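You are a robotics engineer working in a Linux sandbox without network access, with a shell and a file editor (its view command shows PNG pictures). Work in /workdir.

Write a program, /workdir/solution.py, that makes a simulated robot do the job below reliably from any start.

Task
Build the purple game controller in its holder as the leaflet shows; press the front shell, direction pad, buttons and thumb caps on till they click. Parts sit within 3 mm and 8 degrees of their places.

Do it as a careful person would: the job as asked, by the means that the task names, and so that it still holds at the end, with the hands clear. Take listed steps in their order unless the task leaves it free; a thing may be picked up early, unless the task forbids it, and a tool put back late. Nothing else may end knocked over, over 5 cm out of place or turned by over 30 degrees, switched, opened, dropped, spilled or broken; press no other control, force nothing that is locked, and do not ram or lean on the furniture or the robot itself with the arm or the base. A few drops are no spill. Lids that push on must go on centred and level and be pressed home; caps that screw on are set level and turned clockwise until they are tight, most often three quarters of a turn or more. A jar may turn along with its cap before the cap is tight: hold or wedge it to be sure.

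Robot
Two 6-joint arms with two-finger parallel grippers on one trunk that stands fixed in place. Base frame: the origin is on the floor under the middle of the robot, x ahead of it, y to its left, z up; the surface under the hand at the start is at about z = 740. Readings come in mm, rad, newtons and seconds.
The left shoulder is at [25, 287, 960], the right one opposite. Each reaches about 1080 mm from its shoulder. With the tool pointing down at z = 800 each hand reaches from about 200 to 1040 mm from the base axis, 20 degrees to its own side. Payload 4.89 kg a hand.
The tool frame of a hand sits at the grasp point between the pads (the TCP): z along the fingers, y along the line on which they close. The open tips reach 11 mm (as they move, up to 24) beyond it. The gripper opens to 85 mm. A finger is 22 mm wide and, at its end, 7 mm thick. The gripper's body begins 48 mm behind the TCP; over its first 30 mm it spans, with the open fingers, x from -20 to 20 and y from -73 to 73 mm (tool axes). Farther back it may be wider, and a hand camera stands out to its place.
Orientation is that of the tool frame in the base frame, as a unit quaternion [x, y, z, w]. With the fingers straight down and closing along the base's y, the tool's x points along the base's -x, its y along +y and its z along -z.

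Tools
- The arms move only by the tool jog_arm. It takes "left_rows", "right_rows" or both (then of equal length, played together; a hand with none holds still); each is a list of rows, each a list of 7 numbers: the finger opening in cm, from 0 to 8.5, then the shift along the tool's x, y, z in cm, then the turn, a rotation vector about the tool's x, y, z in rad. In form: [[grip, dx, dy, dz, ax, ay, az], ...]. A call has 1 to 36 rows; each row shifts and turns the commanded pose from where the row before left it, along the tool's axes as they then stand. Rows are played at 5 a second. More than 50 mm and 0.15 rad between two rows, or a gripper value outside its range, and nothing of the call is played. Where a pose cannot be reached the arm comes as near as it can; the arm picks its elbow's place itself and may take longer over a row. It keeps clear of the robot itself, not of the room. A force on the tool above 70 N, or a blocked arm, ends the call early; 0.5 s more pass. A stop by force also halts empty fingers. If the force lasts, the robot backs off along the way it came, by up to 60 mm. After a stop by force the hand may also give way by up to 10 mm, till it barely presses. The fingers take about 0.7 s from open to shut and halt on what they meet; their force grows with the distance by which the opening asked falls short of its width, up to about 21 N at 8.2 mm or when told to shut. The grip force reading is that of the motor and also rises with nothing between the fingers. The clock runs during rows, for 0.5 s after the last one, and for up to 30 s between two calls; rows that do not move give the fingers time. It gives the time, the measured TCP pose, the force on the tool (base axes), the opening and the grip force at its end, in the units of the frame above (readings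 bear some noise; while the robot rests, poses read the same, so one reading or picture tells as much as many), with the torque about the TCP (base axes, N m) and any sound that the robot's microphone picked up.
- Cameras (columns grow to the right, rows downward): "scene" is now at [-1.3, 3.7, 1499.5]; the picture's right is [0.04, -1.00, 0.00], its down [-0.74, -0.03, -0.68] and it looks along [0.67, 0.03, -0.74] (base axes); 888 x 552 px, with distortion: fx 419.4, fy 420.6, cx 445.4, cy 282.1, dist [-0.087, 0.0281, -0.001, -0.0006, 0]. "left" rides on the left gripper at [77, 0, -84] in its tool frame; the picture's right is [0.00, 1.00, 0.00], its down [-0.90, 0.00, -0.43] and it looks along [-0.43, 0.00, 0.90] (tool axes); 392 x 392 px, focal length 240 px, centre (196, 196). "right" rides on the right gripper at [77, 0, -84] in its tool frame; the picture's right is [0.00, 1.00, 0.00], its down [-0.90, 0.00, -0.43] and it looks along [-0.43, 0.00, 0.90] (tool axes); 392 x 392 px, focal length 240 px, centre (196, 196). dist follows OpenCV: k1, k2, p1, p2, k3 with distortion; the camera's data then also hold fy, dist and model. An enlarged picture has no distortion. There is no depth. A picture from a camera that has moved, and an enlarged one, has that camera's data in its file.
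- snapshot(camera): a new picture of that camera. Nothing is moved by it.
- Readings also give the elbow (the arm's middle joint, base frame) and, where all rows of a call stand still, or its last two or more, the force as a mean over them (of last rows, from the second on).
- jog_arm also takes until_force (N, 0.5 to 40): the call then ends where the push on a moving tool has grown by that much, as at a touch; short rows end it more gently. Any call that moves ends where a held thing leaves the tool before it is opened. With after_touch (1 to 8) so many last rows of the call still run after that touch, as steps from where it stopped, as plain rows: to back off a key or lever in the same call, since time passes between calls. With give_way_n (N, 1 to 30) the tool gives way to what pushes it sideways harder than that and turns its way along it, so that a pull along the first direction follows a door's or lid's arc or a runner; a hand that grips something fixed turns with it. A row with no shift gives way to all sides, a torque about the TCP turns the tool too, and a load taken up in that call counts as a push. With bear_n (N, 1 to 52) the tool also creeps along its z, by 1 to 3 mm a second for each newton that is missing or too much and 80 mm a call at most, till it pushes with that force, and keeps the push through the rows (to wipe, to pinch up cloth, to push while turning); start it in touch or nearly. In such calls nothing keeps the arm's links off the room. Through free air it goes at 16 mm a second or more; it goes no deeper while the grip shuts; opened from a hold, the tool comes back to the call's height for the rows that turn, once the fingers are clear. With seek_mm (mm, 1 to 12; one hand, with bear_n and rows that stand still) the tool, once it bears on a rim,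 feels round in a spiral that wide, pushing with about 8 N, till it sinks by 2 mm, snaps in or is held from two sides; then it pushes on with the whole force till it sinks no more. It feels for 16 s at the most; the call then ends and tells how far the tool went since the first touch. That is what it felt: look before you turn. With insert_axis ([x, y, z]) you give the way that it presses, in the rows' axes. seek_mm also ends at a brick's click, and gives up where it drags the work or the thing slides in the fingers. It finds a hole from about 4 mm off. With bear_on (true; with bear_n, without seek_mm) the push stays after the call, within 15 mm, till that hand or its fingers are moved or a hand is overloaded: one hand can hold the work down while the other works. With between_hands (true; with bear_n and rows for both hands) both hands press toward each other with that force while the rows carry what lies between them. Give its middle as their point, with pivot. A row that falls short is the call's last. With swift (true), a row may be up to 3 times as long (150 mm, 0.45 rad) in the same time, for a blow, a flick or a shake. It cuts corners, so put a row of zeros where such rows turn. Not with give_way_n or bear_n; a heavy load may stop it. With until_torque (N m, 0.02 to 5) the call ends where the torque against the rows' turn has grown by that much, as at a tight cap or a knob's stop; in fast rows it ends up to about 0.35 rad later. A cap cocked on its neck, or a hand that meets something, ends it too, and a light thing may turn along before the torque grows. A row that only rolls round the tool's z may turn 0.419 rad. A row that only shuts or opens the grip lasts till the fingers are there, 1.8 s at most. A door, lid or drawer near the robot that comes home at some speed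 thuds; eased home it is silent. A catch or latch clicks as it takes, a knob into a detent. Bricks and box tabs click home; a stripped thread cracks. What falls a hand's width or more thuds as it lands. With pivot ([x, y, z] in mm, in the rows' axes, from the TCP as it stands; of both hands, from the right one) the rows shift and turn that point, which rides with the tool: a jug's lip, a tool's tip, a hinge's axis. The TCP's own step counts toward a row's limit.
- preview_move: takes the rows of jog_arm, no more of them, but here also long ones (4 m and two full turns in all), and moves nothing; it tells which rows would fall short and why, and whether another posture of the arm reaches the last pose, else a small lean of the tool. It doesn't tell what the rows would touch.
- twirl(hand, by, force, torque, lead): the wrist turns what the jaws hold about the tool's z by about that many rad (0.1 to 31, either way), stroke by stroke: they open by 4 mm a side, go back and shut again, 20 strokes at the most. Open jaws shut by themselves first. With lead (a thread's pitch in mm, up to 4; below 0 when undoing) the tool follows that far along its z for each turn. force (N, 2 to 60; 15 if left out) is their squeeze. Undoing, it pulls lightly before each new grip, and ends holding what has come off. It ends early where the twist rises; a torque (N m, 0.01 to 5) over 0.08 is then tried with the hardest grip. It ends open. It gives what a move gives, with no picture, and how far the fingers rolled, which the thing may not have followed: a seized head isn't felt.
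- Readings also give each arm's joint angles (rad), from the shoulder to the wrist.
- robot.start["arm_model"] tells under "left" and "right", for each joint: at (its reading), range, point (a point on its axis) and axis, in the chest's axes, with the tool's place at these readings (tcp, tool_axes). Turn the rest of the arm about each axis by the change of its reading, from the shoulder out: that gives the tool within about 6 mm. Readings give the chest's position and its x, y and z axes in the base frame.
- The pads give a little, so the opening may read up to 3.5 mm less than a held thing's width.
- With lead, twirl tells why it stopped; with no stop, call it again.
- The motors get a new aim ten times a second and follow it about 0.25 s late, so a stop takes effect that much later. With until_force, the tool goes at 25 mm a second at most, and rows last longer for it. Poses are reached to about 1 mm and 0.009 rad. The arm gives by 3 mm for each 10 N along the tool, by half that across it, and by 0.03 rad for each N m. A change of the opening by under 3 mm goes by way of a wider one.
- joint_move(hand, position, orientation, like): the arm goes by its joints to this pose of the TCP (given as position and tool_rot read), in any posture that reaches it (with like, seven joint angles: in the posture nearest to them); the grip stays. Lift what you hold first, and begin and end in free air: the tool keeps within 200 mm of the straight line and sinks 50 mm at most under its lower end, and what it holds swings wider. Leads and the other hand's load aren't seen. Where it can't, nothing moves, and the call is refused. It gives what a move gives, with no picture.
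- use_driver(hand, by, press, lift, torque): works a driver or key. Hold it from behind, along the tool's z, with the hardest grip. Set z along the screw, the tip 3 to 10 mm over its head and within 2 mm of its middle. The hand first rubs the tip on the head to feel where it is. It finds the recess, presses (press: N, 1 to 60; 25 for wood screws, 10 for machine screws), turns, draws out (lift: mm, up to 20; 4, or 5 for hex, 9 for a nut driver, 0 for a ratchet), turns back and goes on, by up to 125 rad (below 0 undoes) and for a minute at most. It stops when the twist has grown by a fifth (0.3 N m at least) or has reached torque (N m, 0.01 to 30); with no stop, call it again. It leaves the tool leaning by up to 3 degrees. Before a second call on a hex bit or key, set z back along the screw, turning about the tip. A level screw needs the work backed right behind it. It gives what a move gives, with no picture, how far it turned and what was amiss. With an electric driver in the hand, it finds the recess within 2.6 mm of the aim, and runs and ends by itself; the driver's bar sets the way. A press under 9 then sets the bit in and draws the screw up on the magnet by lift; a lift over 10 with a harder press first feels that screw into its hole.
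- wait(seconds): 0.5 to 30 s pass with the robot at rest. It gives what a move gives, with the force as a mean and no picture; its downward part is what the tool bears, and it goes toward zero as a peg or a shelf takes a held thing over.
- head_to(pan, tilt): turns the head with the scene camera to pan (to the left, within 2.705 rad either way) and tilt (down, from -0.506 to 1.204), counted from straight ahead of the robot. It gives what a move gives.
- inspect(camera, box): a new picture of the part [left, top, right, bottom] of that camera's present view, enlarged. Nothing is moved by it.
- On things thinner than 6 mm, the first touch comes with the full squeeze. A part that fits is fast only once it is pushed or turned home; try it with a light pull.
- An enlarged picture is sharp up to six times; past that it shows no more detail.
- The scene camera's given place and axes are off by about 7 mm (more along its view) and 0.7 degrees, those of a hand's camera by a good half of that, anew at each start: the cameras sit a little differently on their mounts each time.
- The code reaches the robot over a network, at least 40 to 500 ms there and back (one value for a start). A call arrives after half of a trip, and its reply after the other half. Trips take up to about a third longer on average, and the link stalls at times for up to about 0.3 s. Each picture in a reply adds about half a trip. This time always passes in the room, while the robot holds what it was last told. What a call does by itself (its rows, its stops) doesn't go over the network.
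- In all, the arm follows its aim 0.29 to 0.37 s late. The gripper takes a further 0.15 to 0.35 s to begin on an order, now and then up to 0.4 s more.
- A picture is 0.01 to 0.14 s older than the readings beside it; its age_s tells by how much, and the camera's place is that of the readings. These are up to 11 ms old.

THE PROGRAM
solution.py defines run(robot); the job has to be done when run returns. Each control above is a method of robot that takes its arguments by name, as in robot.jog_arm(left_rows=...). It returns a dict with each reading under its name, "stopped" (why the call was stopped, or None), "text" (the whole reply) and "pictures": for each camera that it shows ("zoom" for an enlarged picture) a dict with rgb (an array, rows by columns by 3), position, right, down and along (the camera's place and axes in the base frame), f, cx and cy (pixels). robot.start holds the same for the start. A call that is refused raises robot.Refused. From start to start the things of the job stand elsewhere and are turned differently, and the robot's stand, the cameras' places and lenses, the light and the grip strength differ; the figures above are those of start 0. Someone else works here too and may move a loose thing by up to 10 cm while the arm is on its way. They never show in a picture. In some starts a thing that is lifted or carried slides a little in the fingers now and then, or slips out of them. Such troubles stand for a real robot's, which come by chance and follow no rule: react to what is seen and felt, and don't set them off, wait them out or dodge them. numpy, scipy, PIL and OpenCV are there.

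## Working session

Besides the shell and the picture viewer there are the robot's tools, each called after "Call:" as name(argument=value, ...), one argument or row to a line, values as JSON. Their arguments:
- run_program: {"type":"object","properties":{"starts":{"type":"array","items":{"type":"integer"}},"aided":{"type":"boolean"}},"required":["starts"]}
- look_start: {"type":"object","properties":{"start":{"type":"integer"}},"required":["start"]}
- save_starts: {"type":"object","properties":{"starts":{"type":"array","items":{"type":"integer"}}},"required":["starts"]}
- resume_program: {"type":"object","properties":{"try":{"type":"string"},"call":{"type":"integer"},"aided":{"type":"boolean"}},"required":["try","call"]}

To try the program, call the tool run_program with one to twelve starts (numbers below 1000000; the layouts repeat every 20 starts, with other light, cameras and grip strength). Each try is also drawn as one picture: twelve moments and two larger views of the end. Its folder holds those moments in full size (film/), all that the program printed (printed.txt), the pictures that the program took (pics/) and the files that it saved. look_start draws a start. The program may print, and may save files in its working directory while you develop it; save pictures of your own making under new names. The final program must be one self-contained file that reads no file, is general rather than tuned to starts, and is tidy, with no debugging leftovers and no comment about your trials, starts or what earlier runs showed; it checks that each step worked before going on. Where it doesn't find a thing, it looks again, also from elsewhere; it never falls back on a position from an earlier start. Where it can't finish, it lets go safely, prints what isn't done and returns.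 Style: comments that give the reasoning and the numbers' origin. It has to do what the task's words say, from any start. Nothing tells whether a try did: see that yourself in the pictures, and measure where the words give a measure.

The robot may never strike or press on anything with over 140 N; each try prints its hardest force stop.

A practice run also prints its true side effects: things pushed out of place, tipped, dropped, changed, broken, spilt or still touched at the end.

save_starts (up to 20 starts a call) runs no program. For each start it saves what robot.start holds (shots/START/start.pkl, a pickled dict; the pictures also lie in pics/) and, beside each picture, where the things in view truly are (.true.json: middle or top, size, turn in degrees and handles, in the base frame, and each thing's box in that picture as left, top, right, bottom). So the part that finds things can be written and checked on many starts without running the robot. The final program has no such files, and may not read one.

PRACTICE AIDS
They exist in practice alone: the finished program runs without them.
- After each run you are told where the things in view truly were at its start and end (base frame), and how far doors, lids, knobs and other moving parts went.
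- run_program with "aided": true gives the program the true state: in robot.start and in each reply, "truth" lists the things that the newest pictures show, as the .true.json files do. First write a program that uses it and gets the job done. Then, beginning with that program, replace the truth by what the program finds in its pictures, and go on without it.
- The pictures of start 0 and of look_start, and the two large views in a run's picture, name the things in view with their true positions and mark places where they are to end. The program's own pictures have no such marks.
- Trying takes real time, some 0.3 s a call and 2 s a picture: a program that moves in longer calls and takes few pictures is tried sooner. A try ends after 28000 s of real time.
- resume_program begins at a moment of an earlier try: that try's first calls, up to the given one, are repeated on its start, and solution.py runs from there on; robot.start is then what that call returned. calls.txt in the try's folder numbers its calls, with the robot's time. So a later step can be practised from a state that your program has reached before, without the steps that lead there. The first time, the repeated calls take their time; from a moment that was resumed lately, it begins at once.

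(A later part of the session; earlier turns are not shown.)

```bash
cd /workdir && cat src/e_calib.py src/f_survey.py src/g_parts.py
```

```text
# -------------------------------------------------------------------------------------- calibration

def finger_shape(opening):
    """The fingers' outline as the hand camera sees it, in the tool frame: the rounded lower corner
    and the outer side of each pad, and the rib behind it."""
    edges, end = [], fingertip(opening) - 3.75
    for side in (-1, 1):
        for a, b, out in (((11.35, 1.5, end), (11.35, 5.5, end), UP),
                          ((11.35, 6.55, end - 5.5), (11.35, 6.55, end - 1), (0, side, 0)),
                          ((7.85, 13.25, end - 24), (7.85, 13.25, end - 11), (0, side, 0))):
            a, b = ((np.add(point, (0, opening / 2, 0))) * (1, side, 1) for point in (a, b))
            edges.append(samples(between(a, b, length(b - a) / 8), unit(b - a), out, -UP, -UP, True, ANY))
    return Shape(np.concatenate(edges), circle(20), 0, 2 * np.pi)


def calibrate(views, holder, fingers):
    """Finds how a hand camera sits on its mount: the one error with which the holder lies in the
    same place in all views and the fingers where they must be. Gives that error and the holder's
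    pose. Unknowns: the camera's 6, the holder's 6, and for each view a shift and a swelling of the
    outline, which stand for the readings' noise of 0.1 mm and for the blur."""
    error, size = np.eye(4), 12 + 4 * (len(views) + 1)
    slack = np.r_[[4] * 3, [0.008] * 3, 50, 50, 0.3, 0.002, 0.002, 0.5, [0.1] * (size - 12)]
    sights = [(view, HOLDER, locate(view, HOLDER, turned(holder, HOLDER, 9 * DEG), 30)) for view in views]
    hand, tool, fingers = finger_shape(fingers.opening), fingers.tool, replace(fingers, tool=None)
    sights.append((fingers, hand, locate(fingers, hand, [tool @ shift(z=z) for z in range(-9, 10, 3)], 14)))
    total = np.zeros(size)
    for span in (None, None, 1.2, 0.8, 0.6, 0.6):
        rows, offsets, trusts = [], [], []
        for k, (view, shape, alone) in enumerate(sights):
            pose = view.camera @ inverse(view.camera @ error) @ (holder if shape is HOLDER else tool)
            if span:
                at, across, offset, trust = match_edges(view, shape, pose, span)
            else:                    # at first the edges are found from each view's own fit
                own = fit([view], shape, alone.pose, ON_TABLE + (0, 0, 5, 0, 0, 0), reach=2.5).pose
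                seen, across, offset, trust = match_edges(view, shape, own, 1.0)
                at = apply(pose @ inverse(own), seen)
                offset = offset + ((seen - at) * across).sum(1)
            terms = np.zeros((len(at), size))
            terms[:, :6] = -motion_terms(at, across, view.camera)
            terms[:, 6:12] = motion_terms(at, across, pose) * (shape is HOLDER)
            terms[:, 12 + 4 * k:16 + 4 * k] = np.c_[across, np.ones(len(at))]
            rows.append(terms), offsets.append(offset), trusts.append(trust)
        terms, offset, trust = map(np.concatenate, (rows, offsets, trusts))
        step = np.zeros(size)
        for scale in (50, 1, 0.4, 0.2, 0.2):
            weights = trust / (1 + ((offset - terms @ step) / scale) ** 2) / 0.3 ** 2
            step = np.linalg.solve((terms.T * weights) @ terms + np.diag(slack ** -2.0),
                                   (terms.T * weights) @ offset - total / slack ** 2)
        total[:12] += step[:12]
        error = error @ shift(*step[:3]) @ turn(*step[3:6])
        holder = holder @ shift(*step[6:9]) @ turn(*step[9:12])
    support = min(np.mean(trust * (abs(offset - terms @ step) < 0.4))
                  for terms, offset, trust in zip(rows, offsets, trusts))
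    return error, Fit(holder, float(support))


def calibrate_hand(arm, holder):
    """Shows a hand camera the holder from five sides, heights and leans; gives the holder's pose."""
    plane, views, fingers = arm.posture(holder @ DOWN)[0], [], None
    arm.opening = 20
    for yaw, distance, lean, aside in ((-30, 340, 0, 0.3), (-110, 225, 0, 0), (0, 215, 0.3, 0),
                                       (40, 150, 0, 0), (110, 225, 0, 0)):
        goal = facing(apply(holder, LEDGE * UP), plane + arm.sign * yaw * DEG, lean, distance, aside)
        inward = unit((arm.base - goal[:3, 3]) * (1, 1, 0))
        arm.travel(next(filter(arm.reaches, (shift(*inward * k) @ goal for k in range(0, 200, 10))), goal))
        if not views:                # the head camera may be 6 cm off, so the first look is wide
            fingers = arm.look(apply(arm.pose, (11, 0, 10)), 55)
            holder = locate(arm.look(holder[:3, 3], 340), HOLDER, turned(holder, HOLDER, 9 * DEG), 75).pose
        views.append(arm.look(apply(holder, LEDGE * UP), 200))
    error, found = calibrate(views, holder, fingers)
    if found.support < 0.5:
        raise Trouble(f"the {arm.side} hand's pictures of the holder do not agree")
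    arm.camera_error = arm.camera_error @ error
    return found.pose


# --------------------------------------------------------------------- -------------- the whole table

NEAR, FAR, LEFT = 320, 1060, 510         # the stretch of the table that the arms can work on
# Each colour as log(red / green), log(blue / green) and log(brightness), less those of the table
# top around it. That takes out the cast of the light and of the camera.
COLOURS = {"table": (0, 0, -0.1), "grey": (0.11, 0.06, -0.1), "white": (0.12, 0.08, 0.35),
           "black": (0.11, 0.11, -0.75), "blue": (-0.45, 0.67, -0.4), "green": (-0.38, -0.33, -0.6),
           "purple": (0.4, 0.7, -0.35), "orange": (0.69, -0.76, -0.27), "teal": (-0.93, 0.05, -0.32),
           "pink": (0.55, 0.27, 0.2), "yellow": (0.27, -1.05, -0.12), "wood": (0.5, -0.35, -0.3),
           "red": (1.3, 0.05, -0.6)}


def pictures_from_head(link):
    """Nine enlarged pictures that cover the table at about half a millimetre a pixel."""
    def view_of(picture):
        return View(picture["rgb"], camera_pose(picture), picture["f"], (picture["cx"], picture["cy"]))

    wide, tiles = view_of(link("snapshot", camera="scene")["pictures"]["scene"]), []
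    xs, ys = np.linspace(NEAR, FAR, 4), np.linspace(-LEFT, LEFT, 4)
    for i, j in itertools.product(range(3), range(3)):
        corners = wide.project(list(itertools.product(xs[i:i + 2], ys[j:j + 2], [TABLE])))
        box = [int(edge) for edge in (*corners.min(0) - 4, *corners.max(0) + 4)]
        tiles.append(view_of(link("inspect", camera="scene", box=box)["pictures"]["zoom"]))
    return tiles


def pictures_from_hand(arm):
    """The same from a hand that is held high, with its camera looking straight down."""
    below = np.array([640, arm.sign * 130, TABLE])
    arm.opening = 85
    arm.travel(facing(below, 0, 25.5 * DEG, 480))
    return [arm.look(below + (x, y, 0), 290) for x, y in itertools.product((-250, 0, 250), repeat=2)]


def stitch(tiles):
    """One picture from the same eye whose plane is the table top, at two pixels a millimetre."""
    eye = tiles[0].eye
    plan = View(None, frame(eye, np.array([[0, -1, 0], [-1, 0, 0], [0, 0, -1]])),
                2 * (eye[2] - TABLE), (2 * (LEFT - eye[1]), 2 * (FAR - eye[0])))
    square, total = np.c_[rectangle(100, 100, 700), [TABLE] * 4], 0
    for tile in tiles:               # their exposures differ, so they are faded into each other
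        weight = np.minimum(ndimage.distance_transform_cdt(np.pad(np.ones(tile.rgb.shape[:2])[2:, 2:], 1)), 40)
        mapping = cv2.getPerspectiveTransform(*(np.float32(view.project(square)) for view in (tile, plan)))
        total += cv2.warpPerspective(np.float32(np.dstack([tile.rgb * weight[..., None], weight])),
                                     mapping, (4 * LEFT, 2 * (FAR - NEAR)))
    return replace(plan, rgb=total[..., :3] / np.maximum(total[..., 3:], 1e-3))


def blur(image, sigma):
    return cv2.GaussianBlur(np.float32(image), (0, 0), sigma)


class Survey:
    """Maps of the table with cells of 1 mm: the colour of each cell and whether it is bare."""

    def __init__(self, tiles, correction=np.eye(4)):
        self.view = stitch([replace(tile, camera=correction @ tile.camera) for tile in tiles])
        logs = np.log(cv2.resize(self.view.rgb, None, fx=0.5, fy=0.5, interpolation=cv2.INTER_AREA) + 8)
        tones = blur(logs @ np.array([[1, -1, 0], [0, -1, 1], [1 / 3] * 3]).T, 0.7)
        # The table top fills most of the middle of the map. Its local tone is the mean over 12 cm.
        shown, middle = logs.max(-1) > np.log(9), np.s_[200:, 200:-200]
        tones -= np.median(tones[middle][shown[middle]], axis=0)
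        plain = np.float32(shown & (length(tones[..., :2]) < 0.08))[..., None]
        tones -= cv2.blur(tones * plain, (120, 120)) / (cv2.blur(plain, (120, 120))[..., None] + 0.01)
        self.tones = tones
        self.colours = np.argmin([length((tones - tone) * (1, 1, 0.3)) for tone in COLOURS.values()], axis=0)
        self.colours[~shown] = -1
        edges = np.hypot(*np.gradient(tones[..., 2])) > 0.045
        things = ndimage.binary_opening(edges | (length(tones[..., :2]) > 0.09))
        # A motor's side mirrors the table: only gaps over 9 mm count as bare.
        gaps = cv2.morphologyEx(np.uint8(shown & ~things), cv2.MORPH_OPEN,
                                cv2.getStructuringElement(cv2.MORPH_ELLIPSE, (9, 9)))
        regions = ndimage.label(gaps)[0]
        self.bare = regions == np.bincount(regions[regions > 0]).argmax()

    def cells(self, points):
        columns, rows = np.round(self.view.project(points) / 2).astype(int).T
        return np.clip(rows, 0, self.bare.shape[0] - 1), np.clip(columns, 0, self.bare.shape[1] - 1)

    def coloured(self, names):
        return np.isin(self.colours, [list(COLOURS).index(name) for name in names.split()]) & ~self.bare

    def silhouette(self, shape, pose, margin):
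        mask = np.zeros(self.bare.shape, np.uint8)
        for z in np.linspace(0, shape.height, 8):
            rows, columns = self.cells(apply(pose, np.c_[shape.outline, np.full(len(shape.outline), z)]))
            cv2.fillPoly(mask, [np.int32(np.c_[columns, rows])], 1)
            cv2.polylines(mask, [np.int32(np.c_[columns, rows])], True, 1, 2 * margin + 1)
        return mask > 0

    def erase(self, shape, pose):
        """Takes a part off the map, with the 6 mm of shade round it."""
        self.bare |= self.silhouette(shape, pose, 6)

    def room(self, points):
        """How far the table is bare round the feet of these points; below 0 within a thing."""
        outside, inside = (cv2.distanceTransform(np.uint8(mask), cv2.DIST_L2, 5)
                           for mask in (self.bare, ~self.bare))
        feet = np.reshape(points, (-1, 3)) * (1, 1, 0) + TABLE * UP
        return (outside - inside)[self.cells(feet)].reshape(np.shape(points)[:-1])

    def spots(self, shape, allowed):
        """The places where a blob of the part's colour and size stands out, the clearest first."""
        mask, size = self.coloured(shape.patches[0][0]) & allowed, min(0.7 * shape.radius, 25)
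        mask = cv2.morphologyEx(np.uint8(mask), cv2.MORPH_CLOSE, np.ones((int(shape.height) | 1, 1)))
        score = blur(mask, size) - 1.25 * blur(mask, 2 * size)       # a straight border gives none
        peaks = (score == ndimage.maximum_filter(score, int(3 * size))) & (score > 0.04)
        rows, columns = np.nonzero(np.pad(peaks[5:-5, 5:-5], 5))
        best = np.argsort(-score[rows, columns])
        return self.view.on_level(2 * np.c_[columns[best], rows[best]], TABLE + shape.height / 2)

    def lone_spots(self, shape, allowed):
        """Drawings on a leaflet and things on other furniture have no bare table next to them."""
        spots = self.spots(shape, allowed)
        return spots[self.room(spots) > -0.7 * shape.radius - 10]

    def likeness(self, shape, pose):
        """From 0 to 1: has the map the part's colours there, and bare table all round it?"""
        colours = np.mean([self.coloured(names)[self.cells(apply(pose, points))].mean()
                           for names, points in shape.patches])
        ring = self.silhouette(shape, pose, 7) & ~self.silhouette(shape, pose, 4)
        return np.sqrt(colours) * (1 + self.bare[ring].mean()) / 2

    def find(self, shape, allowed=True):
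        """Fits of a part that lies right side up on the table, the best first."""
        fits = []
        for spot in self.lone_spots(shape, allowed)[:14] - shape.middle:
            one = locate(self.view, shape, turned(shift(*spot), shape), 10 + 0.6 * shape.radius)
            if shape in (BOARD, FRONT) and one.support < 0.75 and len(fits) < 2:
                one = best_of([one, locate_propped([self.view], shape, one.pose, ASLANT)])
            fits.append(Fit(one.pose, one.support * self.likeness(shape, one.pose)))
        return sorted(fits, key=lambda one: -one.support)


# ------------------------------------------------------------------------------ the leaflet's steps

@dataclass(eq=False)
class Part:
    """A part and how it is handled. Heights are those of its underside over the table, as felt."""
    name: str
    shape: Shape
    place: tuple             # in the holder's frame
    width: float             # between the fingers
    tips: float              # how far the fingertips stay above its underside
    angles: tuple            # the turns of the hand at which it can be gripped
    entry: float             # the height at which it meets the rim of its place, if it misses
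    inside: float            # at this height it is surely in
    release: float           # how deep the fingers can take it
    seated: float
    middle: tuple = (0, 0)   # where it is gripped and pressed
    forces: tuple = ()       # tried in turn till it clicks
    pose: np.ndarray = None  # where it was last seen or put
    blocked: list = field(default_factory=list)      # tool poses that the hand could not get to
    done: bool = False

    @property
    def centre(self):
        return apply(self.pose, self.shape.middle)

    def seats(self):
        """Its poses in the holder's frame that all look as in the leaflet."""
        return [shift(*self.place, self.seated) @ turn(z=angle)
                for angle in np.arange(0, 6.2, self.shape.period or 15 * DEG)]


def leaflet():
    """Steps 2 to 8; the back shell of step 1 lies in the holder already.

    A press far from the middle of the front shell levers it off again, from about 0.9 N m on. The
    outermost button is 66 mm out, so the forces for pad and buttons stay under 13 N. Seated buttons
    stand 4 mm proud; a new one is let go half-way in, before the fingers meet its neighbours."""
    round_ = tuple(range(0, 360, 15))
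    steps = [Part(f"{side} motor", MOTOR, place, 21.6, 13.8, round_, 21.5, 17.5, 13, 10)
             for side, place in zip(("left", "right"), MOTOR_RINGS)]
    # The battery is held by its ends, since beside it the shell's lip leaves the fingers no room;
    # the board is held across its two stick housings, the front shell across its waist.
    steps += [Part("battery", BATTERY, (0, 18.35), 44, 4.5, (90, -90), 13, 10.8, 8, 8),
              Part("board", BOARD, (0, 18), 59.5, 6, (90, -90), 26, 20.3, 18, 18.7, (0, -11.4)),
              Part("front shell", FRONT, (0, 0), 58, 3, (0, 180), 27, 25.2, 23, 22.9, (0, 18), (3, 7, 12, 20)),
              Part("direction pad", PAD, PAD_HOLE, 28, 8, (0, 90, 180, 270), 39, 36.5, 32.5, 29,
                   forces=(2, 5, 8, 11))]
    steps += [Part(f"{colour} button", BUTTONS[colour], place, 12, 8.8, round_, 39, 37, 34.8, 29,
                   forces=(2, 5, 8, 11)) for colour, place in BUTTON_HOLES.items()]
    steps += [Part(f"{side} thumb cap", CAP, place, 18.6, 12.5, round_, 39, 36.5, 35, 32.5,
                   forces=(3, 7, 12, 18)) for side, place in zip(("left", "right"), STICK_HOLES)]
    return steps


# ------------------------------------------------------------------------------------------- grasps

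@dataclass(eq=False)
class Grasp:
    part: Part
    held: np.ndarray         # the part's pose in the tool frame
    width: float
    lean: float = None       # for a fallen part: how the tool leans when it puts it down again

    @property
    def tool(self):
        return self.part.pose @ inverse(self.held)


def grasps_for(part):
    if tilt(part.pose) > (35 if part.shape.large else 12) * DEG:
        return list(righting_grasps(part))
    above = shift(*part.middle, part.tips + fingertip(part.width))
    return [Grasp(part, inverse(above @ turn(z=angle * DEG) @ DOWN), part.width) for angle in part.angles]


def righting_grasps(part):
    """A fallen part is gripped with the hand leaning toward its top, and put down with the hand
    leaning the other way. At 33 degrees to the camera's side and 47 to the other, the hand still
    clears the loose parts; the part tips over the last 10 degrees by itself. One that is upside down
    needs two such turns. Where there is no room to lean, it is first carried to a bare spot."""
    points, axes, depth = apply(part.pose, part.shape.edges["at"]), part.pose[:3, :3], 2.5
    sides = [(np.cos(angle), np.sin(angle), 0)
             for angle in np.linspace(0, 2 * np.pi, 2 * len(part.angles), endpoint=False)]
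    sides = np.array(sides + [UP, -UP]) @ axes.T
    leans = np.array([(0, 0), (47, -33), (-33, 47)]) * min(tilt(part.pose) / 80, DEG)
    for side in sides[abs(sides[:, 2]) < abs(sides[:, 2]).min() + 0.1]:
        level = upright(part.centre, np.arctan2(-side[0], side[1]))
        width = np.ptp(points @ level[:3, 1])
        for before, after in leans:
            # The pads reach `depth` past its middle, and their lower corner stays 1 mm above its foot.
            room = part.centre[2] - points[:, 2].min() - 1 - depth * np.cos(before)
            along = np.sign(before) * (11 - np.clip(room / max(abs(np.sin(before)), 0.01), 3, 16))
            tool = level @ turn(y=before) @ shift(along, 0, depth - fingertip(width))
            held = inverse(tool) @ part.pose
            gain = tilt(part.pose) - tilt(DOWN @ turn(y=after) @ held)
            if width < 70 and gain > 0.8 * abs(after - before) - 0.01:
                yield Grasp(part, held, width, after)


def hand_outline(opening):
    """Points on the outside of the hand, in the tool frame: pads, ribs, knuckles, body, camera."""
    tip, half = fingertip(opening), opening / 2
    levels = [(11, half, tip), (11, half + 7, tip), (8, half + 14, tip - 6), (20, half + 35, tip - 40),
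              (20, 73, -48), (60, 40, -65)]
    points = [(x * k, y * side, z) for x, y, z in levels for k in (-1, 0, 1) for side in (-1, 1)]
    return np.array(points + [(105, y, -70) for y in (-22, 0, 22)])
```

```bash
cd /workdir && cat src/h_job.py | head -330
```

```text
# ---------------------------------------------------------------------------- where the things are

class Bench:
    """Knows where the holder and the parts are, and looks again where it does not."""

    def __init__(self, robot):
        self.link = Link(robot)
        self.arms = [Arm(self.link, side) for side in ("left", "right")]
        self.arm = self.arms[0]      # the one at work; the other is parked
        self.parts = leaflet()
        self.tumbled = set()         # the kinds of parts of which one has fallen
        self.holder = None
        self.correction = np.eye(4)  # of the head camera's pose
        self.survey = self.first_survey = None

    def use(self, arm):
        if arm is not self.arm:
            self.arm.park()
        self.arm = arm
        return arm

    def get_bearings(self):
        """Finds the holder, calibrates both hand cameras on it, and by it the head camera."""
        for arm in self.arms:
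            arm.park()
        self.link("head_to", pan=0.0, tilt=0.85)
        tiles = pictures_from_head(self.link)
        survey = Survey(tiles)
        seen = best_of(survey.find(HOLDER))
        for arm in self.arms:
            if seen.support < 0.25:
                seen = best_of(Survey(pictures_from_hand(self.use(arm))).find(HOLDER))
        if seen.support < 0.25:
            raise Trouble("the holder with the back shell is not in sight")
        self.holder = seen.pose
        for arm in reversed(self.arms):
            self.holder = calibrate_hand(self.use(arm), self.holder)
        seen = locate(survey.view, HOLDER, turned(self.holder, HOLDER, 5 * DEG), 70)
        seen = fit([survey.view], HOLDER, seen.pose, np.array([20, 20, 10, 0.008, 0.008, 0.1]), reach=3)
        self.correction = self.holder @ inverse(seen.pose)
        self.survey = self.first_survey = Survey(tiles, self.correction)
        self.take_stock(self.survey)
        return True

    def over_holder(self, points):
        return (abs(apply(inverse(self.holder), points)[..., :2] - (0, 2.8)) < (100, 66)).all(-1)

    def clearance(self, tools, opening):
        """How near the hand comes to other things at each of the poses. Loose parts are at most
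        26 high; tall things are taken to rise as the leaflets lean, by 1.7 mm a mm. Over the holder
        the models of what is built there tell it better than the map does."""
        points = np.array([apply(tool, hand_outline(opening)) for tool in tools])
        rooms = self.survey.room(points) + np.maximum(points[..., 2] - TABLE - 26, 0) / 1.7
        built = [(HOLDER, self.holder)] + [(part.shape, part.pose) for part in self.parts if part.done]
        tops = np.concatenate([apply(pose, shape.edges["at"][::1 if shape.large else 9])
                               for shape, pose in built])
        over = self.over_holder(points)
        rooms[over] = length(np.maximum(points[over, None] - tops, (-np.inf, -np.inf, 0))).min(1) - 3
        return rooms.min(1)

    def take_stock(self, survey):
        """Gives each loose part its place. The better of two fits on one spot has it. Of two like
        parts the earlier counts as missing, so that a fallen one is sought before work goes on."""
        loose = [part for part in reversed(self.parts) if not part.done]
        taken = survey.silhouette(HOLDER, self.holder, 0)
        fits = [(one, shape) for shape in {part.shape for part in loose}
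                for one in survey.find(shape, ~taken)]
        for part in loose:
            part.pose = None
        for one, shape in sorted(fits, key=lambda pair: -pair[0].support):
            part = next((part for part in loose if part.shape is shape and part.pose is None), None)
            if part and one.support > 0.2 and not taken[survey.cells(apply(one.pose, shape.middle))]:
                part.pose = one.pose
                taken |= survey.silhouette(shape, one.pose, 2)

    def look_over_table(self, arm):
        """A new survey with that arm's camera, or with the head's if no arm is given."""
        if arm:
            survey = Survey(pictures_from_hand(self.use(arm)))
        else:
            self.arm.park()
            survey = self.survey = Survey(pictures_from_head(self.link), self.correction)
        self.take_stock(survey)
        return survey

    def others(self, part):
        return [other for other in self.parts if other is not part and other.pose is not None]

    def suspects(self, survey, part):
        """Where a fallen part may be: at blobs of its colour that no other part explains, first at
        those that were not there in the beginning. For each it gives places of the part's middle
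        along the line of sight, since on the holder it may lie at any height."""
        shape, free = part.shape, np.ones_like(survey.bare)
        for other in self.others(part):
            if not other.shape.large:
                free &= ~survey.silhouette(other.shape, other.pose, 1)
        if survey is self.survey:
            changed = length(blur(survey.tones - self.first_survey.tones, 1)) > 0.15
        else:
            changed = survey.silhouette(HOLDER, self.holder, 10)
        spots = [*survey.spots(shape, free & changed)[:4], *survey.lone_spots(shape, free)[:3]]
        for k, spot in enumerate(spots):
            if all(length(spot - earlier) > 10 for earlier in spots[:k]):
                ray = np.array([survey.view.on_level(survey.view.project(spot), TABLE + z)
                                for z in (20, 32, 45)])
                yield np.vstack([spot, ray[self.over_holder(ray)]])

    def measure(self, part, grasp):
        """A close look from above the grasp: someone may have moved the part meanwhile."""
        shape = part.shape
        self.arm.opening = grasp.width + SPARE
        self.arm.travel(at_height(grasp.tool, max(part.pose[2, 3] + 60, TABLE + 72)))
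        view = self.arm.look(part.centre, 2 * shape.radius + 30)
        level = shift(*part.pose[:2, 3], TABLE)
        seen = locate(view, shape, turned(level, shape), 10 + shape.radius / 4)
        if shape.large:
            propped = locate_propped([view], shape, part.pose)
            if propped.support > seen.support + 0.1 or propped.pose[2, 3] > TABLE + 2:
                seen = best_of([seen, propped])
        if seen.support > SURE:
            part.pose = seen.pose
            return True
        return seen.support > SURE / 2 and self.examine(part, [apply(seen.pose, shape.middle)])

    def look_from(self, point, size, leans, merit):
        """A picture from the clear side whose line of sight has the most merit."""
        arm = self.arm
        poses = [facing(point, yaw * DEG, lean * DEG, 175)
                 for yaw in range(-120, 121, 15) for lean in leans]
        poses = [pose for pose in poses if arm.reaches(pose)]
        merits = [merit((pose @ MOUNT)[:3, 2]) - abs(heading(pose @ DOWN)) / 20 + min(room - 5, 0) / 10
                  for pose, room in zip(poses, self.clearance(poses, 85))]
        arm.opening = 85
        arm.travel(poses[np.argmax(merits)])
        return arm.look(point, size)

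    def examine(self, part, middles):
        """Finds a part, however it lies, from two pictures taken from different sides. A third
        one, square to its axis, shows which end is the top."""
        shape, point = part.shape, np.mean(middles, axis=0)
        arms = [arm for arm in self.arms if arm.reaches(facing(point, 0, 0, 175))]
        if not arms:
            return False
        self.use(max(arms, key=lambda arm: arm.sign * point[1] + 150 * (arm is self.arm)))
        size = 2 * shape.radius + 35 + length(middles[-1] - middles[0])
        first = self.look_from(point, size, [0], lambda sight: -abs(sight[1] + 0.28))
        views = [first, self.look_from(point, size, [0], lambda sight: min(length(sight - first.camera[:3, 2]), 0.55))]
        if shape.large:
            flat = best_of(locate(first, shape, turned(shift(*middle - shape.middle), shape), 45)
                           for middle in middles)
            seen = locate_propped(views, shape, flat.pose)
        else:
            seen = locate_fallen(views, shape, middles)
            if seen.support > LIKELY - 0.1:
                axis, point = seen.pose[:3, 2], apply(seen.pose, shape.middle)
                views.append(self.look_from(point, 2 * shape.radius + 25, [0, -25, -45],
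                                            lambda sight: -abs(sight @ axis) - sight[2] / 5))
                seen = either_end_up(views, shape, seen.pose)
        point = apply(seen.pose, shape.middle)
        if seen.support < LIKELY or any(length(point - other.centre) < 7 for other in self.others(part)):
            return False
        part.pose = seen.pose
        if tilt(seen.pose) < 5 * DEG and seen.pose[2, 3] < TABLE + 2.5:
            part.pose = fit(views, shape, shift(*point[:2], TABLE) @ turn(z=heading(seen.pose))).pose
        return True


# ------------------------------------------------------------------------------------------ the job

SPARE = 10       # the fingers open by this much more than the part is wide
TRIES = 10       # for each part; turning one over takes two or three of them
SURE, LIKELY = 0.66, 0.52    # a true fit has a support of 0.7 to 0.95; one on something else, to 0.5
# Where a part that met a rim is offered next, in the tool's axes. The places have 0.5 mm of play,
# and the camera is least sure along the tool's x, the way it looks.
SECOND_TRIES = [(0.6, 0), (-0.6, 0), (0, 0.7), (0, -0.7), (1.2, 0), (-1.2, 0),
                (0.8, 0.8), (-0.8, -0.8), (0.8, -0.8), (-0.8, 0.8)]


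class Job(Bench):
    def __init__(self, robot):
        super().__init__(robot)
        self.front = next(part for part in self.parts if part.shape is FRONT)
        self.grasp = None

    # ------------------------------------------------------------------------------------- finding

    def find(self, part):
        """Looks where the part was last seen, then over the table with one camera after another."""
        if part.pose is not None and not self.uncover(part) and self.confirm(part):
            return True
        for arm in (None, *self.arms):
            survey = self.look_over_table(arm)
            if self.uncover(part):
                survey = self.look_over_table(arm)
            if self.confirm(part) or any(self.examine(part, middles)
                                         for middles in self.suspects(survey, part)):
                return True
        part.pose = None
        return False

    def confirm(self, part):
        """Goes to where a part should lie and measures it; tells whether it is there."""
        if part.pose is None:
            return False
        if part.shape in self.tumbled or self.over_holder(part.centre):
            return self.examine(part, [part.centre])
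        arm, grasp = self.plan(part)
        return arm is not None and self.use(arm) and self.measure(part, grasp)

    def uncover(self, part):
        """Lays the board or the front shell aside if it lies on something that may be this part."""
        for cover in self.others(part):
            if cover.shape.radius > max(50, part.shape.radius) and not cover.done:
                under = self.survey.silhouette(cover.shape, cover.pose, 0)
                if part.pose is None:
                    suspect = part.shape not in self.tumbled
                else:
                    suspect = under[self.survey.cells(part.pose[:3, 3])]
                if suspect and self.confirm(cover) and cover.pose[2, 3] > TABLE + 2:
                    self.pick(cover)
                    self.set_down()
                    return True
        return False

    # ------------------------------------------------------------------- picking up and putting down

    def seat_for(self, arm, grasp):
        """The seat that this arm reaches with this grasp and the least turn, if there is one."""
        def tool(seat):
            return self.holder @ seat @ inverse(grasp.held)

        seats = [seat for seat in grasp.part.seats() if grasp.lean is None and arm.reaches(tool(seat))]
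        return min(seats, key=lambda seat: abs(heading(tool(seat) @ DOWN)), default=None)

    def plan(self, part, loyalty=1):
        """Chooses arm and grasp: above all with room for the fingers, then one that gets the part
        to its seat or rights it, then the arm that is at work already, with little turning."""
        self.survey.erase(part.shape, part.pose)
        options = []
        for grasp in grasps_for(part):
            tool = grasp.tool
            room = self.clearance([tool], grasp.width + SPARE)[0]
            merit = min(room, 0) + min(room, 8) / 4 - abs(heading(tool @ DOWN)) / 2
            merit -= 20 * sum(apart(tool, tried) < 8 and abs(tool[:3, 1] @ tried[:3, 1]) > 0.92
                              for tried in part.blocked)
            for arm in filter(lambda arm: arm.reaches(tool), self.arms):
                useful = bool(grasp.lean) or self.seat_for(arm, grasp) is not None
                options.append((merit + 5 * useful + loyalty * (arm is self.arm)
                                + min(arm.sign * tool[1, 3] + 100, 0) / 50, arm, grasp))
        return max(options, key=lambda option: option[0], default=(0, None, None))[1:]

    def pick(self, part):
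        arm, grasp = self.plan(part, loyalty=4)      # the hand that has measured it knows it best
        if arm is None:
            raise Trouble("no hand can grip it as it lies")
        goal = grasp.tool
        near = goal @ shift(z=-max(part.shape.height - part.tips, 15 * (grasp.lean is not None)) - 12)
        self.use(arm).opening = grasp.width + SPARE
        if apart(arm.pose, goal) > 25:
            arm.travel(at_height(near, CRUISE))
        arm.move(at_height(near, max(arm.pose[2, 3], near[2, 3])), near)
        part.blocked.append(goal)
        arm.lower(goal @ shift(z=-1))
        arm.trim(goal)
        held = inverse(arm.pose) @ part.pose
        grasp.held = shift(y=grasp.held[1, 3] - held[1, 3]) @ held       # the fingers centre it
        arm.grip(max(grasp.width - 12, 0))
        self.check_grasp(grasp, within=3)
        part.blocked.pop()
        self.grasp, part.pose = grasp, None
        arm.move(shift(z=16) @ arm.pose, step=4)     # slowly, as it may have lain on something

    def check_grasp(self, grasp, within):
        """Measures the part between the fingers; it may have slid or slipped out."""
        arm, shape = self.arm, grasp.part.shape
        if abs(arm.width - grasp.width) > 3:
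            raise Trouble(f"the fingers stand at {arm.width:.1f} mm, not at its {grasp.width:.1f} mm")
        if grasp.lean is None:
            view = arm.look(apply(arm.pose @ grasp.held, shape.middle), 2 * shape.radius + 20)
            seen = fit([view], shape, view.tool @ grasp.held, IN_FINGERS, view.tool)
            held = inverse(view.tool) @ seen.pose
            if seen.support < 0.33 or length(held[:3, 3] - grasp.held[:3, 3]) > within:
                raise Trouble("it does not sit in the fingers as it should")
            grasp.held = held

    def set_down(self):
        """Puts the held part on a new, bare spot that both arms reach, turned as in the leaflet."""
        arm, grasp, shape = self.arm, self.grasp, self.grasp.part.shape
        spots = np.array(list(itertools.product(range(420, 760, 20), range(-200, 201, 20), [TABLE])))
        merits = (np.minimum(self.survey.room(spots) - shape.radius, 45)
                  + np.minimum(length((spots - arm.pose[:3, 3])[:, :2]) - 2 * shape.radius, 0)
                  - length(spots - self.holder[:3, 3]) / 30)
        leaning = DOWN @ turn(y=grasp.lean or 0)
        points = np.vstack([apply(grasp.held, shape.edges["at"]), hand_outline(grasp.width)])
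        leaning = shift(*-apply(leaning @ grasp.held, shape.middle)[:2],
                        -apply(leaning, points)[:, 2].min()) @ leaning
        options = []
        for k, yaw in itertools.product(np.argsort(-merits)[:12], np.arange(-180, 180, 15) * DEG):
            tool = shift(*spots[k]) @ turn(z=yaw) @ leaning
            askew = heading(inverse(self.holder) @ tool @ grasp.held) * (grasp.lean is None)
            options.append((100 * arm.reaches(tool) + merits[k] / 4 - abs(yaw) - 3 * abs(askew) * (shape.period > 2)
                            + min(self.clearance([tool], grasp.width + SPARE)[0], 15), tool))
        goal = max(options, key=lambda option: option[0])[1]
        arm.travel(shift(z=40) @ goal, step=25)
        with suppress(Touch):
            arm.lower(shift(z=5) @ goal)
            arm.move(shift(z=-3) @ goal, step=1, until_force=3)
        if arm.pose[2, 3] > goal[2, 3] + 12:
            self.survey.bare &= ~self.survey.silhouette(shape, goal @ grasp.held, 30)
            raise Trouble("the spot to put it down on is no longer bare")
        self.release()
        arm.rise()
        self.survey.bare &= ~self.survey.silhouette(shape, grasp.part.pose, 0)

    def release(self):
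        self.grasp.part.pose = self.arm.pose @ self.grasp.held
        self.grasp = None
        self.arm.grip(self.arm.width + 7)

    def let_go(self):
        """Frees and raises the hand; what it still holds goes back on the table."""
        arm = self.arm
        if self.grasp and arm.width > arm.opening + 3:
            self.set_down()
        elif self.grasp:
            self.tumbled.add(self.grasp.part.shape)
            self.grasp = None
        if arm.pose[2, 3] < CRUISE - 5:
            if arm.width > 3:
                arm.grip(min(max(arm.opening, arm.width + 4), 85))
```

```bash
cd /workdir && cat src/h_job.py | tail -n +331; cat dev/debug.py
```

```text
            arm.rise()

    # ------------------------------------------------------------------------------------- fitting

    def check_holder(self, part):
        """The controller has some play between the holder's pegs, so it is measured anew."""
        shape, raised = (FRONT, self.front.seats()[0]) if self.front.done else (HOLDER, np.eye(4))
        point, size = ((*part.place, part.entry), 90) if self.front.done else (LEDGE * UP, 200)
        seen = fit([self.arm.look(apply(self.holder, point), size)], shape, self.holder @ raised,
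                   np.array([1, 1, 1e-3, 1e-5, 1e-5, 0.005]), reach=2)
        if seen.support > 0.4:
            self.holder = seen.pose @ inverse(raised)

    def insert(self, part, seat):
        arm, grasp = self.arm, self.grasp

        def height():
            return (arm.pose @ grasp.held)[2, 3] - TABLE

        arm.travel(at_height(self.holder @ seat @ inverse(grasp.held), CRUISE), step=25)
        self.check_grasp(grasp, within=0.9)
        self.check_holder(part)
        above = at_height(self.holder @ seat, TABLE + part.entry + 3.5) @ inverse(grasp.held)
        arm.move(at_height(above, arm.pose[2, 3]), shift(z=18) @ above)
        arm.lower(shift(z=2) @ above)
        for offset in [(0, 0)] + SECOND_TRIES:
            arm.aim(above @ shift(*offset), apply(grasp.held, (*part.middle, 0)))
            arm.bear(3, depth=height() - part.release)
            if part.inside < height() < part.entry - 0.5:
                arm.bear(4, depth=height() - part.release)
            if height() < part.inside:
                self.release()
                arm.rise()
                return
            arm.trim(at_height(arm.pose, above[2, 3]))
            self.check_grasp(grasp, within=1.2)
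        raise Trouble("it does not sink into its place")

    def in_place(self, part, pose):
        """Well within the 3 mm and 8 degrees that are allowed."""
        off = inverse(self.holder @ part.seats()[0]) @ pose
        askew = abs(wrap(heading(off), part.shape.period)) if part.shape.period else 0
        return length(off[:3, 3]) < 2 and max(askew, tilt(off)) < 5 * DEG

    def check_seated(self, part):
        arm, pose = self.arm, self.holder @ part.seats()[0]
        if apart(arm.pose, pose) > 25:
            arm.travel(upright((*pose[:2, 3], CRUISE), 0))
        view = arm.look(apply(pose, part.shape.middle), 2 * part.shape.radius + 25)
        seen = locate(view, part.shape, turned(pose, part.shape, 30 * DEG), 4)
        if seen.support < LIKELY or not self.in_place(part, seen.pose):
            raise Trouble("it does not sit in its place")

    def press(self, part):
        """Presses with the shut fingertips, harder step by step, till the part has clicked. The
        height at which they bear tells whether it is down."""
        arm = self.arm
        top = apply(self.holder @ part.seats()[0], (*part.middle, part.shape.height))
        yaw = np.clip(heading(arm.pose @ DOWN), -1.6, 1.6)
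        # On the shell the fingers stand crosswise: lengthwise they would wedge between the caps.
        if part is self.front:
            top = apply(self.holder, (0, 12, top[2] - TABLE))
            yaw += wrap(heading(self.holder) - yaw, np.pi)
        above = upright(top + (fingertip(0) + 6) * UP, yaw)
        arm.rise()
        arm.opening = 0
        arm.travel(at_height(above, TABLE + 92))
        arm.grip(0)
        arm.lower(above)
        arm.trim(above)
        for number, force in enumerate(part.forces):
            arm.bear(force, depth=0 if number else 6, hold=5)
            proud = arm.pose[2, 3] - fingertip(0) - top[2]
            if number and self.link.clicked or not -3 < proud < 4.5:
                break
        arm.rise()
        if not -2 < proud < 2.4:
            raise Trouble(f"the fingertips bear {proud:+.1f} mm from where its top should be")
        if not self.link.clicked:
            raise Trouble("it has not clicked")

    def fit_part(self, part):
        """One try. What has clicked is never pulled at. What is nowhere to be seen may have dropped
        into its place; the check at the end tells."""
        if not self.link.clicked and self.find(part) and not self.in_place(part, part.pose):
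            self.pick(part)
            seat = self.seat_for(self.arm, self.grasp)
            if seat is None:         # it had fallen over, or this arm cannot take it there
                self.set_down()
                return False
            self.insert(part, seat)
        if part.forces:
            self.press(part)
        else:
            self.check_seated(part)
        part.pose, part.done = self.holder @ part.seats()[0], True
        return True

    def mend_shell(self):
        self.press(self.front)
        self.link.popped = False
        return True

    def persist(self, name, step, *arguments):
        """Tries a step till it has worked."""
        self.link.clicked = False
        for _ in range(TRIES):
            try:
                self.let_go()
                if step(*arguments):
                    print(f"{name}: done")
                    return
            except Trouble as trouble:
                print(f"{name}: {trouble}")
        raise Trouble(f"{name}: not done in {TRIES} tries")

    def build(self):
        self.persist("finding the holder", self.get_bearings)
        for part in self.parts:
            self.persist(part.name, self.fit_part, part)
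            if self.link.popped and self.front.done:
                self.persist("pressing the front shell on again", self.mend_shell)

    def withdraw(self):
        self.arm.park()
        return True


def run(robot):
    job = Job(robot)
    try:
        job.build()
    except Trouble as trouble:
        print(f"Stopped at {trouble}.")
        print("Not fitted:", ", ".join(part.name for part in job.parts if not part.done) or "nothing")
    with suppress(Trouble):
        job.persist("taking the hands away", job.withdraw)


# ---- DEBUG (development only)
import pickle, sys, time
np.set_printoptions(suppress=True,precision=2,linewidth=170)
def desc(p): return f"{p[:3,3].round(2)} yaw {heading(p)/DEG:.1f} tilt {tilt(p)/DEG:.1f}"
_J=[]; _N=[0]
def _log(*a): print(f"[{_N[0]} {_J[0].link.readings.get('clock')}]",*a,file=_F,flush=True)
_F=open('log.txt','w')
_print=print
def print(*a,**k):
    if 'file' not in k: _log('>>>',*a)
    _print(*a,**k)
def _over(v,shape,pose,tag):
    im=np.array(v.rgb,np.uint8); at,ac,off,tr=match_edges(v,shape,pose,.4)
    for q,o,t in zip(v.project(at),off,tr): cv2.circle(im,(int(q[0]*16),int(q[1]*16)),14,(0,255,255) if t>.5 and abs(o)<.35 else (255,0,0),-1,cv2.LINE_AA,4)
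    cv2.imwrite(f'o{_N[0]:03d}_{tag}.jpg',im[::-1,::-1,::-1])
def _wrap(cls,name,after=None,before=None):
    f=getattr(cls,name)
    def g(self,*a,**k):
        if before: before(self,*a,**k)
        r=f(self,*a,**k)
        if after: after(self,r,*a,**k)
        return r
    setattr(cls,name,g)
def _count(self,r,c,**k):
    _N[0]+=1
    if r.get('heard'): _log('HEARD',r['heard'])
    if r.get('stopped'): _log('STOP',r['stopped'][:70],_J[0].arm.pose[:3,3])
_wrap(Bench,'__init__',lambda s,r,*a:_J.append(s)); _wrap(Link,'__call__',_count)
_V=open('views.pkl','wb')
def _keep(s,v,*a): pickle.dump(dict(v.__dict__,n=_N[0],holder=_J[0].holder,held=_J[0].grasp and _J[0].grasp.held),_V); _V.flush()
_wrap(Arm,'look',_keep)
def _watch(name):
    f=globals()[name]
    def g(views,shape,guess,*a,**k):
        r=f(views,shape,guess,*a,**k); fr=sys._getframe(1); who=fr.f_code.co_name
        v=views[-1] if isinstance(views,list) else views
        if isinstance(fr.f_locals.get('self'),Job) and v.tool is not None:
            if who=='check_grasp': who+=str(int(fr.f_locals['within']))
            if who in('measure','examine'): _log(who,name,f'{r.support:.2f}',desc(r.pose))
            else:
                g0=guess[len(guess)//2] if isinstance(guess,list) else guess
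                _log(who,name,f'{r.support:.2f}','d(tool)',(r.pose[:3,3]-g0[:3,3])@v.tool[:3,:3],(rotvec(r.pose@inverse(g0))@v.tool[:3,:3]/DEG).round(1))
            if r.support>0: _over(v,shape,r.pose,who+'_'+name)
        return r
    globals()[name]=g
for _n in ('fit','locate','locate_propped','locate_fallen','either_end_up'): _watch(_n)
def _stock(s,r,sv,*a):
    im=cv2.resize(sv.view.rgb,None,fx=.5,fy=.5,interpolation=cv2.INTER_AREA).astype('u1')
    for p in s.parts:
        if p.pose is not None and not p.done:
            r_,c_=sv.cells(p.pose[:3,3]); cv2.putText(im,p.name,(int(c_),int(r_)),0,.4,(255,255,0)); cv2.circle(im,(int(c_),int(r_)),2,(255,0,0),-1)
    cv2.imwrite(f'o{_N[0]:03d}_survey.jpg',im[:,:,::-1]); _log('stock',{p.name:None if p.pose is None else tuple(int(x) for x in p.pose[:2,3]) for p in s.parts if not p.done})
    pickle.dump(dict(holder=s.holder,correction=s.correction,err=[a.camera_error for a in s.arms],offset=[a.offset for a in s.arms]),open('cal.pkl','wb'))
_wrap(Bench,'take_stock',_stock)
_wrap(Job,'plan',lambda s,r,p,**k:r[0] and _log('plan',p.name,r[0].side,f'yaw {heading(r[1].tool@DOWN)/DEG:.0f} room',s.clearance([r[1].tool],r[1].width+SPARE),'' if r[1].lean is None else f'RIGHTING {r[1].lean/DEG:.0f} w {r[1].width:.1f}'))
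_wrap(Job,'release',before=lambda s:_log('release',desc(s.arm.pose@s.grasp.held),s.arm.reading('force')))
def _bear(a,r,force,**k):
    j=_J[0]; _log('bear',force,desc(inverse(j.holder)@a.pose@(j.grasp.held if j.grasp else shift(z=fingertip(0))@DOWN)),a.reading('force'))
_wrap(Arm,'bear',_bear)
_cal=calibrate
def calibrate(*a):
    e,h=_cal(*a); _log('calib',desc(h.pose),f'{h.support:.2f}',e[:3,3]); return e,h
```

Call:
run_program(
  starts=[40,47,55,56],
)

```text
start 40: the program ran to its end; ended at 511 s after 347 calls; force stops 0; side effects: none; picture: runs/019_start40/film.png
truly, at the start (base frame, mm): rumble motor middle [762.0, 184.0, 752.0], turned 173.0 degrees; rumble motor middle [906.0, 193.0, 752.0], turned 151.0 degrees; battery pack middle [573.0, 214.0, 744.0], turned -30.0 degrees; stick board middle [628.0, -240.0, 750.0], turned -166.0 degrees; purple front shell middle [827.0, -258.0, 748.0], turned -94.0 degrees; white thumb cap middle [731.0, 95.0, 749.0], turned -82.0 degrees; white thumb cap middle [817.0, 103.0, 749.0], turned -64.0 degrees; direction pad middle [635.0, 57.0, 747.0], turned 98.0 degrees; orange face button middle [699.0, 133.0, 747.0], turned -79.0 degrees; teal face button middle [708.0, -166.0, 747.0], turned -102.0 degrees; pink face button middle [631.0, -36.0, 747.0], turned -49.0 degrees; yellow face button middle [631.0, -90.0, 747.0], turned -89.0 degrees; white face button middle [674.0, 1.0, 747.0], turned 160.0 degrees; dust washer middle [731.0, 305.0, 761.0], turned -90.0 degrees; shaft cover middle [795.0, 305.0, 764.0], turned -90.0 degrees; peg stand middle [795.0, 305.0, 751.0], turned -90.0 degrees
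truly, at the end (base frame, mm): rumble motor middle [768.0, -114.0, 762.0], turned -90.0 degrees; rumble motor middle [766.0, 16.0, 762.0], turned -85.0 degrees; battery pack middle [814.0, -48.0, 752.0], turned -90.0 degrees; stick board middle [815.0, -49.0, 769.0], turned -89.0 degrees; purple front shell middle [797.0, -49.0, 771.0], turned -90.0 degrees; white thumb cap middle [803.0, -72.0, 782.0], turned -81.0 degrees; white thumb cap middle [803.0, -26.0, 782.0], turned -64.0 degrees; direction pad middle [820.0, 0.0, 776.0], turned 90.0 degrees; orange face button middle [833.0, -97.0, 776.0], turned -75.0 degrees; teal face button middle [821.0, -110.0, 776.0], turned -75.0 degrees; pink face button middle [808.0, -98.0, 776.0], turned -43.0 degrees; yellow face button middle [820.0, -85.0, 776.0], turned -86.0 degrees; white face button middle [826.0, -49.0, 776.0], turned 167.0 degrees
finding the holder: done
left motor: done
right motor: done
battery: done
board: done
front shell: done
direction pad: done
white button: done
yellow button: done
pink button: done
teal button: done
orange button: done
left thumb cap: done
right thumb cap: done
taking the hands away: done

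start 47: the program ran to its end; ended at 658 s after 356 calls; force stops 0; side effects: none; picture: runs/019_start47/film.png
truly, at the start (base frame, mm): rumble motor middle [519.0, 38.0, 752.0], turned 97.0 degrees; rumble motor middle [808.0, -56.0, 752.0], turned 18.0 degrees; battery pack middle [793.0, 45.0, 744.0], turned 129.0 degrees; stick board middle [474.0, -127.0, 759.0], turned 128.0 degrees; purple front shell middle [738.0, -321.0, 748.0], turned -68.0 degrees; white thumb cap middle [726.0, 81.0, 749.0], turned -88.0 degrees; white thumb cap middle [657.0, 33.0, 749.0], turned -107.0 degrees; direction pad middle [600.0, 49.0, 747.0], turned -85.0 degrees; orange face button middle [686.0, 107.0, 747.0], turned -102.0 degrees; teal face button middle [578.0, -74.0, 747.0], turned 175.0 degrees; pink face button middle [584.0, -134.0, 747.0], turned -94.0 degrees; yellow face button middle [500.0, -80.0, 747.0], turned 114.0 degrees; white face button middle [621.0, -9.0, 747.0], turned 98.0 degrees; shaft cover middle [695.0, 255.0, 764.0], turned -90.0 degrees; dust washer middle [631.0, 255.0, 761.0], turned -90.0 degrees; board rest middle [535.0, -185.0, 747.0], turned -76.0 degrees
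truly, at the end (base frame, mm): rumble motor middle [666.0, -164.0, 762.0], turned -89.0 degrees; rumble motor middle [666.0, -35.0, 762.0], turned -91.0 degrees; battery pack middle [713.0, -99.0, 752.0], turned -89.0 degrees; stick board middle [713.0, -99.0, 769.0], turned -90.0 degrees; purple front shell middle [696.0, -99.0, 771.0], turned -90.0 degrees; white thumb cap middle [702.0, -122.0, 782.0], turned -88.0 degrees; white thumb cap middle [702.0, -76.0, 782.0], turned -153.0 degrees; direction pad middle [719.0, -50.0, 776.0], turned -90.0 degrees; orange face button middle [732.0, -148.0, 776.0], turned -105.0 degrees; teal face button middle [719.0, -161.0, 776.0], turned 170.0 degrees; pink face button middle [707.0, -148.0, 776.0], turned -89.0 degrees; yellow face button middle [719.0, -136.0, 776.0], turned 108.0 degrees; white face button middle [725.0, -99.0, 776.0], turned 166.0 degrees; arcade stick case middle [695.0, 440.0, 783.0], turned -90.0 degrees; dust washer middle [631.0, 255.0, 761.0], turned -90.0 degrees; board rest middle [535.0, -185.0, 747.0], turned -76.0 degrees
finding the holder: done
left motor: done
right motor: done
battery: done
board: done
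front shell: done
direction pad: done
white button: done
yellow button: done
pink button: done
teal button: done
orange button: done
left thumb cap: done
right thumb cap: done
taking the hands away: done

start 55: the program ran to its end; ended at 645 s after 388 calls; force stops 0; side effects: none; picture: runs/019_start55/film.png
truly, at the start (base frame, mm): rumble motor middle [714.0, 135.0, 752.0], turned 142.0 degrees; rumble motor middle [744.0, -2.0, 752.0], turned -113.0 degrees; battery pack middle [483.0, -152.0, 744.0], turned -180.0 degrees; stick board middle [622.0, -381.0, 750.0], turned 96.0 degrees; purple front shell middle [737.0, -299.0, 748.0], turned -92.0 degrees; white thumb cap middle [594.0, 33.0, 749.0], turned -70.0 degrees; white thumb cap middle [552.0, 43.0, 749.0], turned -137.0 degrees; direction pad middle [480.0, -41.0, 747.0], turned -63.0 degrees; orange face button middle [652.0, 97.0, 747.0], turned -124.0 degrees; teal face button middle [652.0, -278.0, 747.0], turned 67.0 degrees; pink face button middle [539.0, -6.0, 747.0], turned -104.0 degrees; yellow face button middle [501.0, -238.0, 747.0], turned -62.0 degrees; white face button middle [536.0, -122.0, 747.0], turned -28.0 degrees; board rest middle [569.0, -300.0, 747.0], turned -90.0 degrees; dust washer middle [581.0, 255.0, 761.0], turned -90.0 degrees; shaft cover middle [645.0, 255.0, 764.0], turned -90.0 degrees
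truly, at the end (base frame, mm): rumble motor middle [616.0, -166.0, 762.0], turned -86.0 degrees; rumble motor middle [616.0, -36.0, 762.0], turned -87.0 degrees; battery pack middle [663.0, -101.0, 752.0], turned -90.0 degrees; stick board middle [663.0, -101.0, 769.0], turned -90.0 degrees; purple front shell middle [646.0, -100.0, 771.0], turned -90.0 degrees; white thumb cap middle [652.0, -124.0, 782.0], turned -23.0 degrees; white thumb cap middle [652.0, -78.0, 782.0], turned -135.0 degrees; direction pad middle [669.0, -51.0, 776.0], turned 0.0 degrees; orange face button middle [682.0, -149.0, 776.0], turned -128.0 degrees; teal face button middle [669.0, -162.0, 776.0], turned -16.0 degrees; pink face button middle [657.0, -149.0, 776.0], turned -106.0 degrees; yellow face button middle [669.0, -137.0, 776.0], turned -64.0 degrees; white face button middle [675.0, -100.0, 776.0], turned -27.0 degrees; arcade stick case middle [645.0, 440.0, 783.0], turned -90.0 degrees; board rest middle [569.0, -300.0, 747.0], turned -90.0 degrees; dust washer middle [581.0, 255.0, 761.0], turned -90.0 degrees
finding the holder: done
left motor: done
right motor: done
battery: done
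board: done
front shell: done
direction pad: the arm stopped in row 12 (right hand): the held thing left the tool; the commanded pose is now the measured one
direction pad: done
white button: done
yellow button: done
pink button: done
teal button: done
orange button: done
left thumb cap: done
right thumb cap: done
taking the hands away: done

start 56: the program ran to its end; ended at 545 s after 348 calls; force stops 0; side effects: none; picture: runs/019_start56/film.png
truly, at the start (base frame, mm): rumble motor middle [881.0, 246.0, 752.0], turned 54.0 degrees; rumble motor middle [602.0, 191.0, 752.0], turned 85.0 degrees; battery pack middle [533.0, -68.0, 744.0], turned 67.0 degrees; stick board middle [571.0, 77.0, 750.0], turned -77.0 degrees; purple front shell middle [810.0, -220.0, 748.0], turned 155.0 degrees; white thumb cap middle [656.0, 138.0, 749.0], turned -64.0 degrees; white thumb cap middle [708.0, 197.0, 749.0], turned -149.0 degrees; direction pad middle [768.0, 137.0, 747.0], turned -104.0 degrees; orange face button middle [750.0, 225.0, 747.0], turned -80.0 degrees; teal face button middle [621.0, -45.0, 747.0], turned -66.0 degrees; pink face button middle [605.0, 96.0, 747.0], turned -66.0 degrees; yellow face button middle [630.0, -85.0, 747.0], turned -86.0 degrees; white face button middle [656.0, 41.0, 747.0], turned 175.0 degrees; dust washer middle [681.0, 355.0, 761.0], turned -90.0 degrees; shaft cover middle [745.0, 355.0, 764.0], turned -90.0 degrees; peg stand middle [745.0, 355.0, 751.0], turned -90.0 degrees
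truly, at the end (base frame, mm): rumble motor middle [717.0, 65.0, 762.0], turned -93.0 degrees; rumble motor middle [717.0, -65.0, 762.0], turned -86.0 degrees; stick board middle [764.0, 0.0, 769.0], turned -90.0 degrees; purple front shell middle [747.0, 0.0, 771.0], turned -90.0 degrees; white thumb cap middle [753.0, -23.0, 782.0], turned -64.0 degrees; white thumb cap middle [753.0, 23.0, 782.0], turned -148.0 degrees; direction pad middle [770.0, 49.0, 776.0], turned -180.0 degrees; orange face button middle [783.0, -49.0, 776.0], turned -100.0 degrees; teal face button middle [771.0, -62.0, 776.0], turned -133.0 degrees; pink face button middle [758.0, -49.0, 776.0], turned -70.0 degrees; yellow face button middle [770.0, -37.0, 776.0], turned -141.0 degrees; white face button middle [776.0, 0.0, 776.0], turned 170.0 degrees; dust washer middle [681.0, 355.0, 761.0], turned -90.0 degrees; arcade stick case middle [745.0, 540.0, 783.0], turned -90.0 degrees
finding the holder: done
left motor: done
right motor: done
battery: done
board: done
front shell: done
pressing the front shell on again: done
direction pad: done
white button: done
yellow button: done
pink button: done
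teal button: done
orange button: done
left thumb cap: done
right thumb cap: done
taking the hands away: done
```

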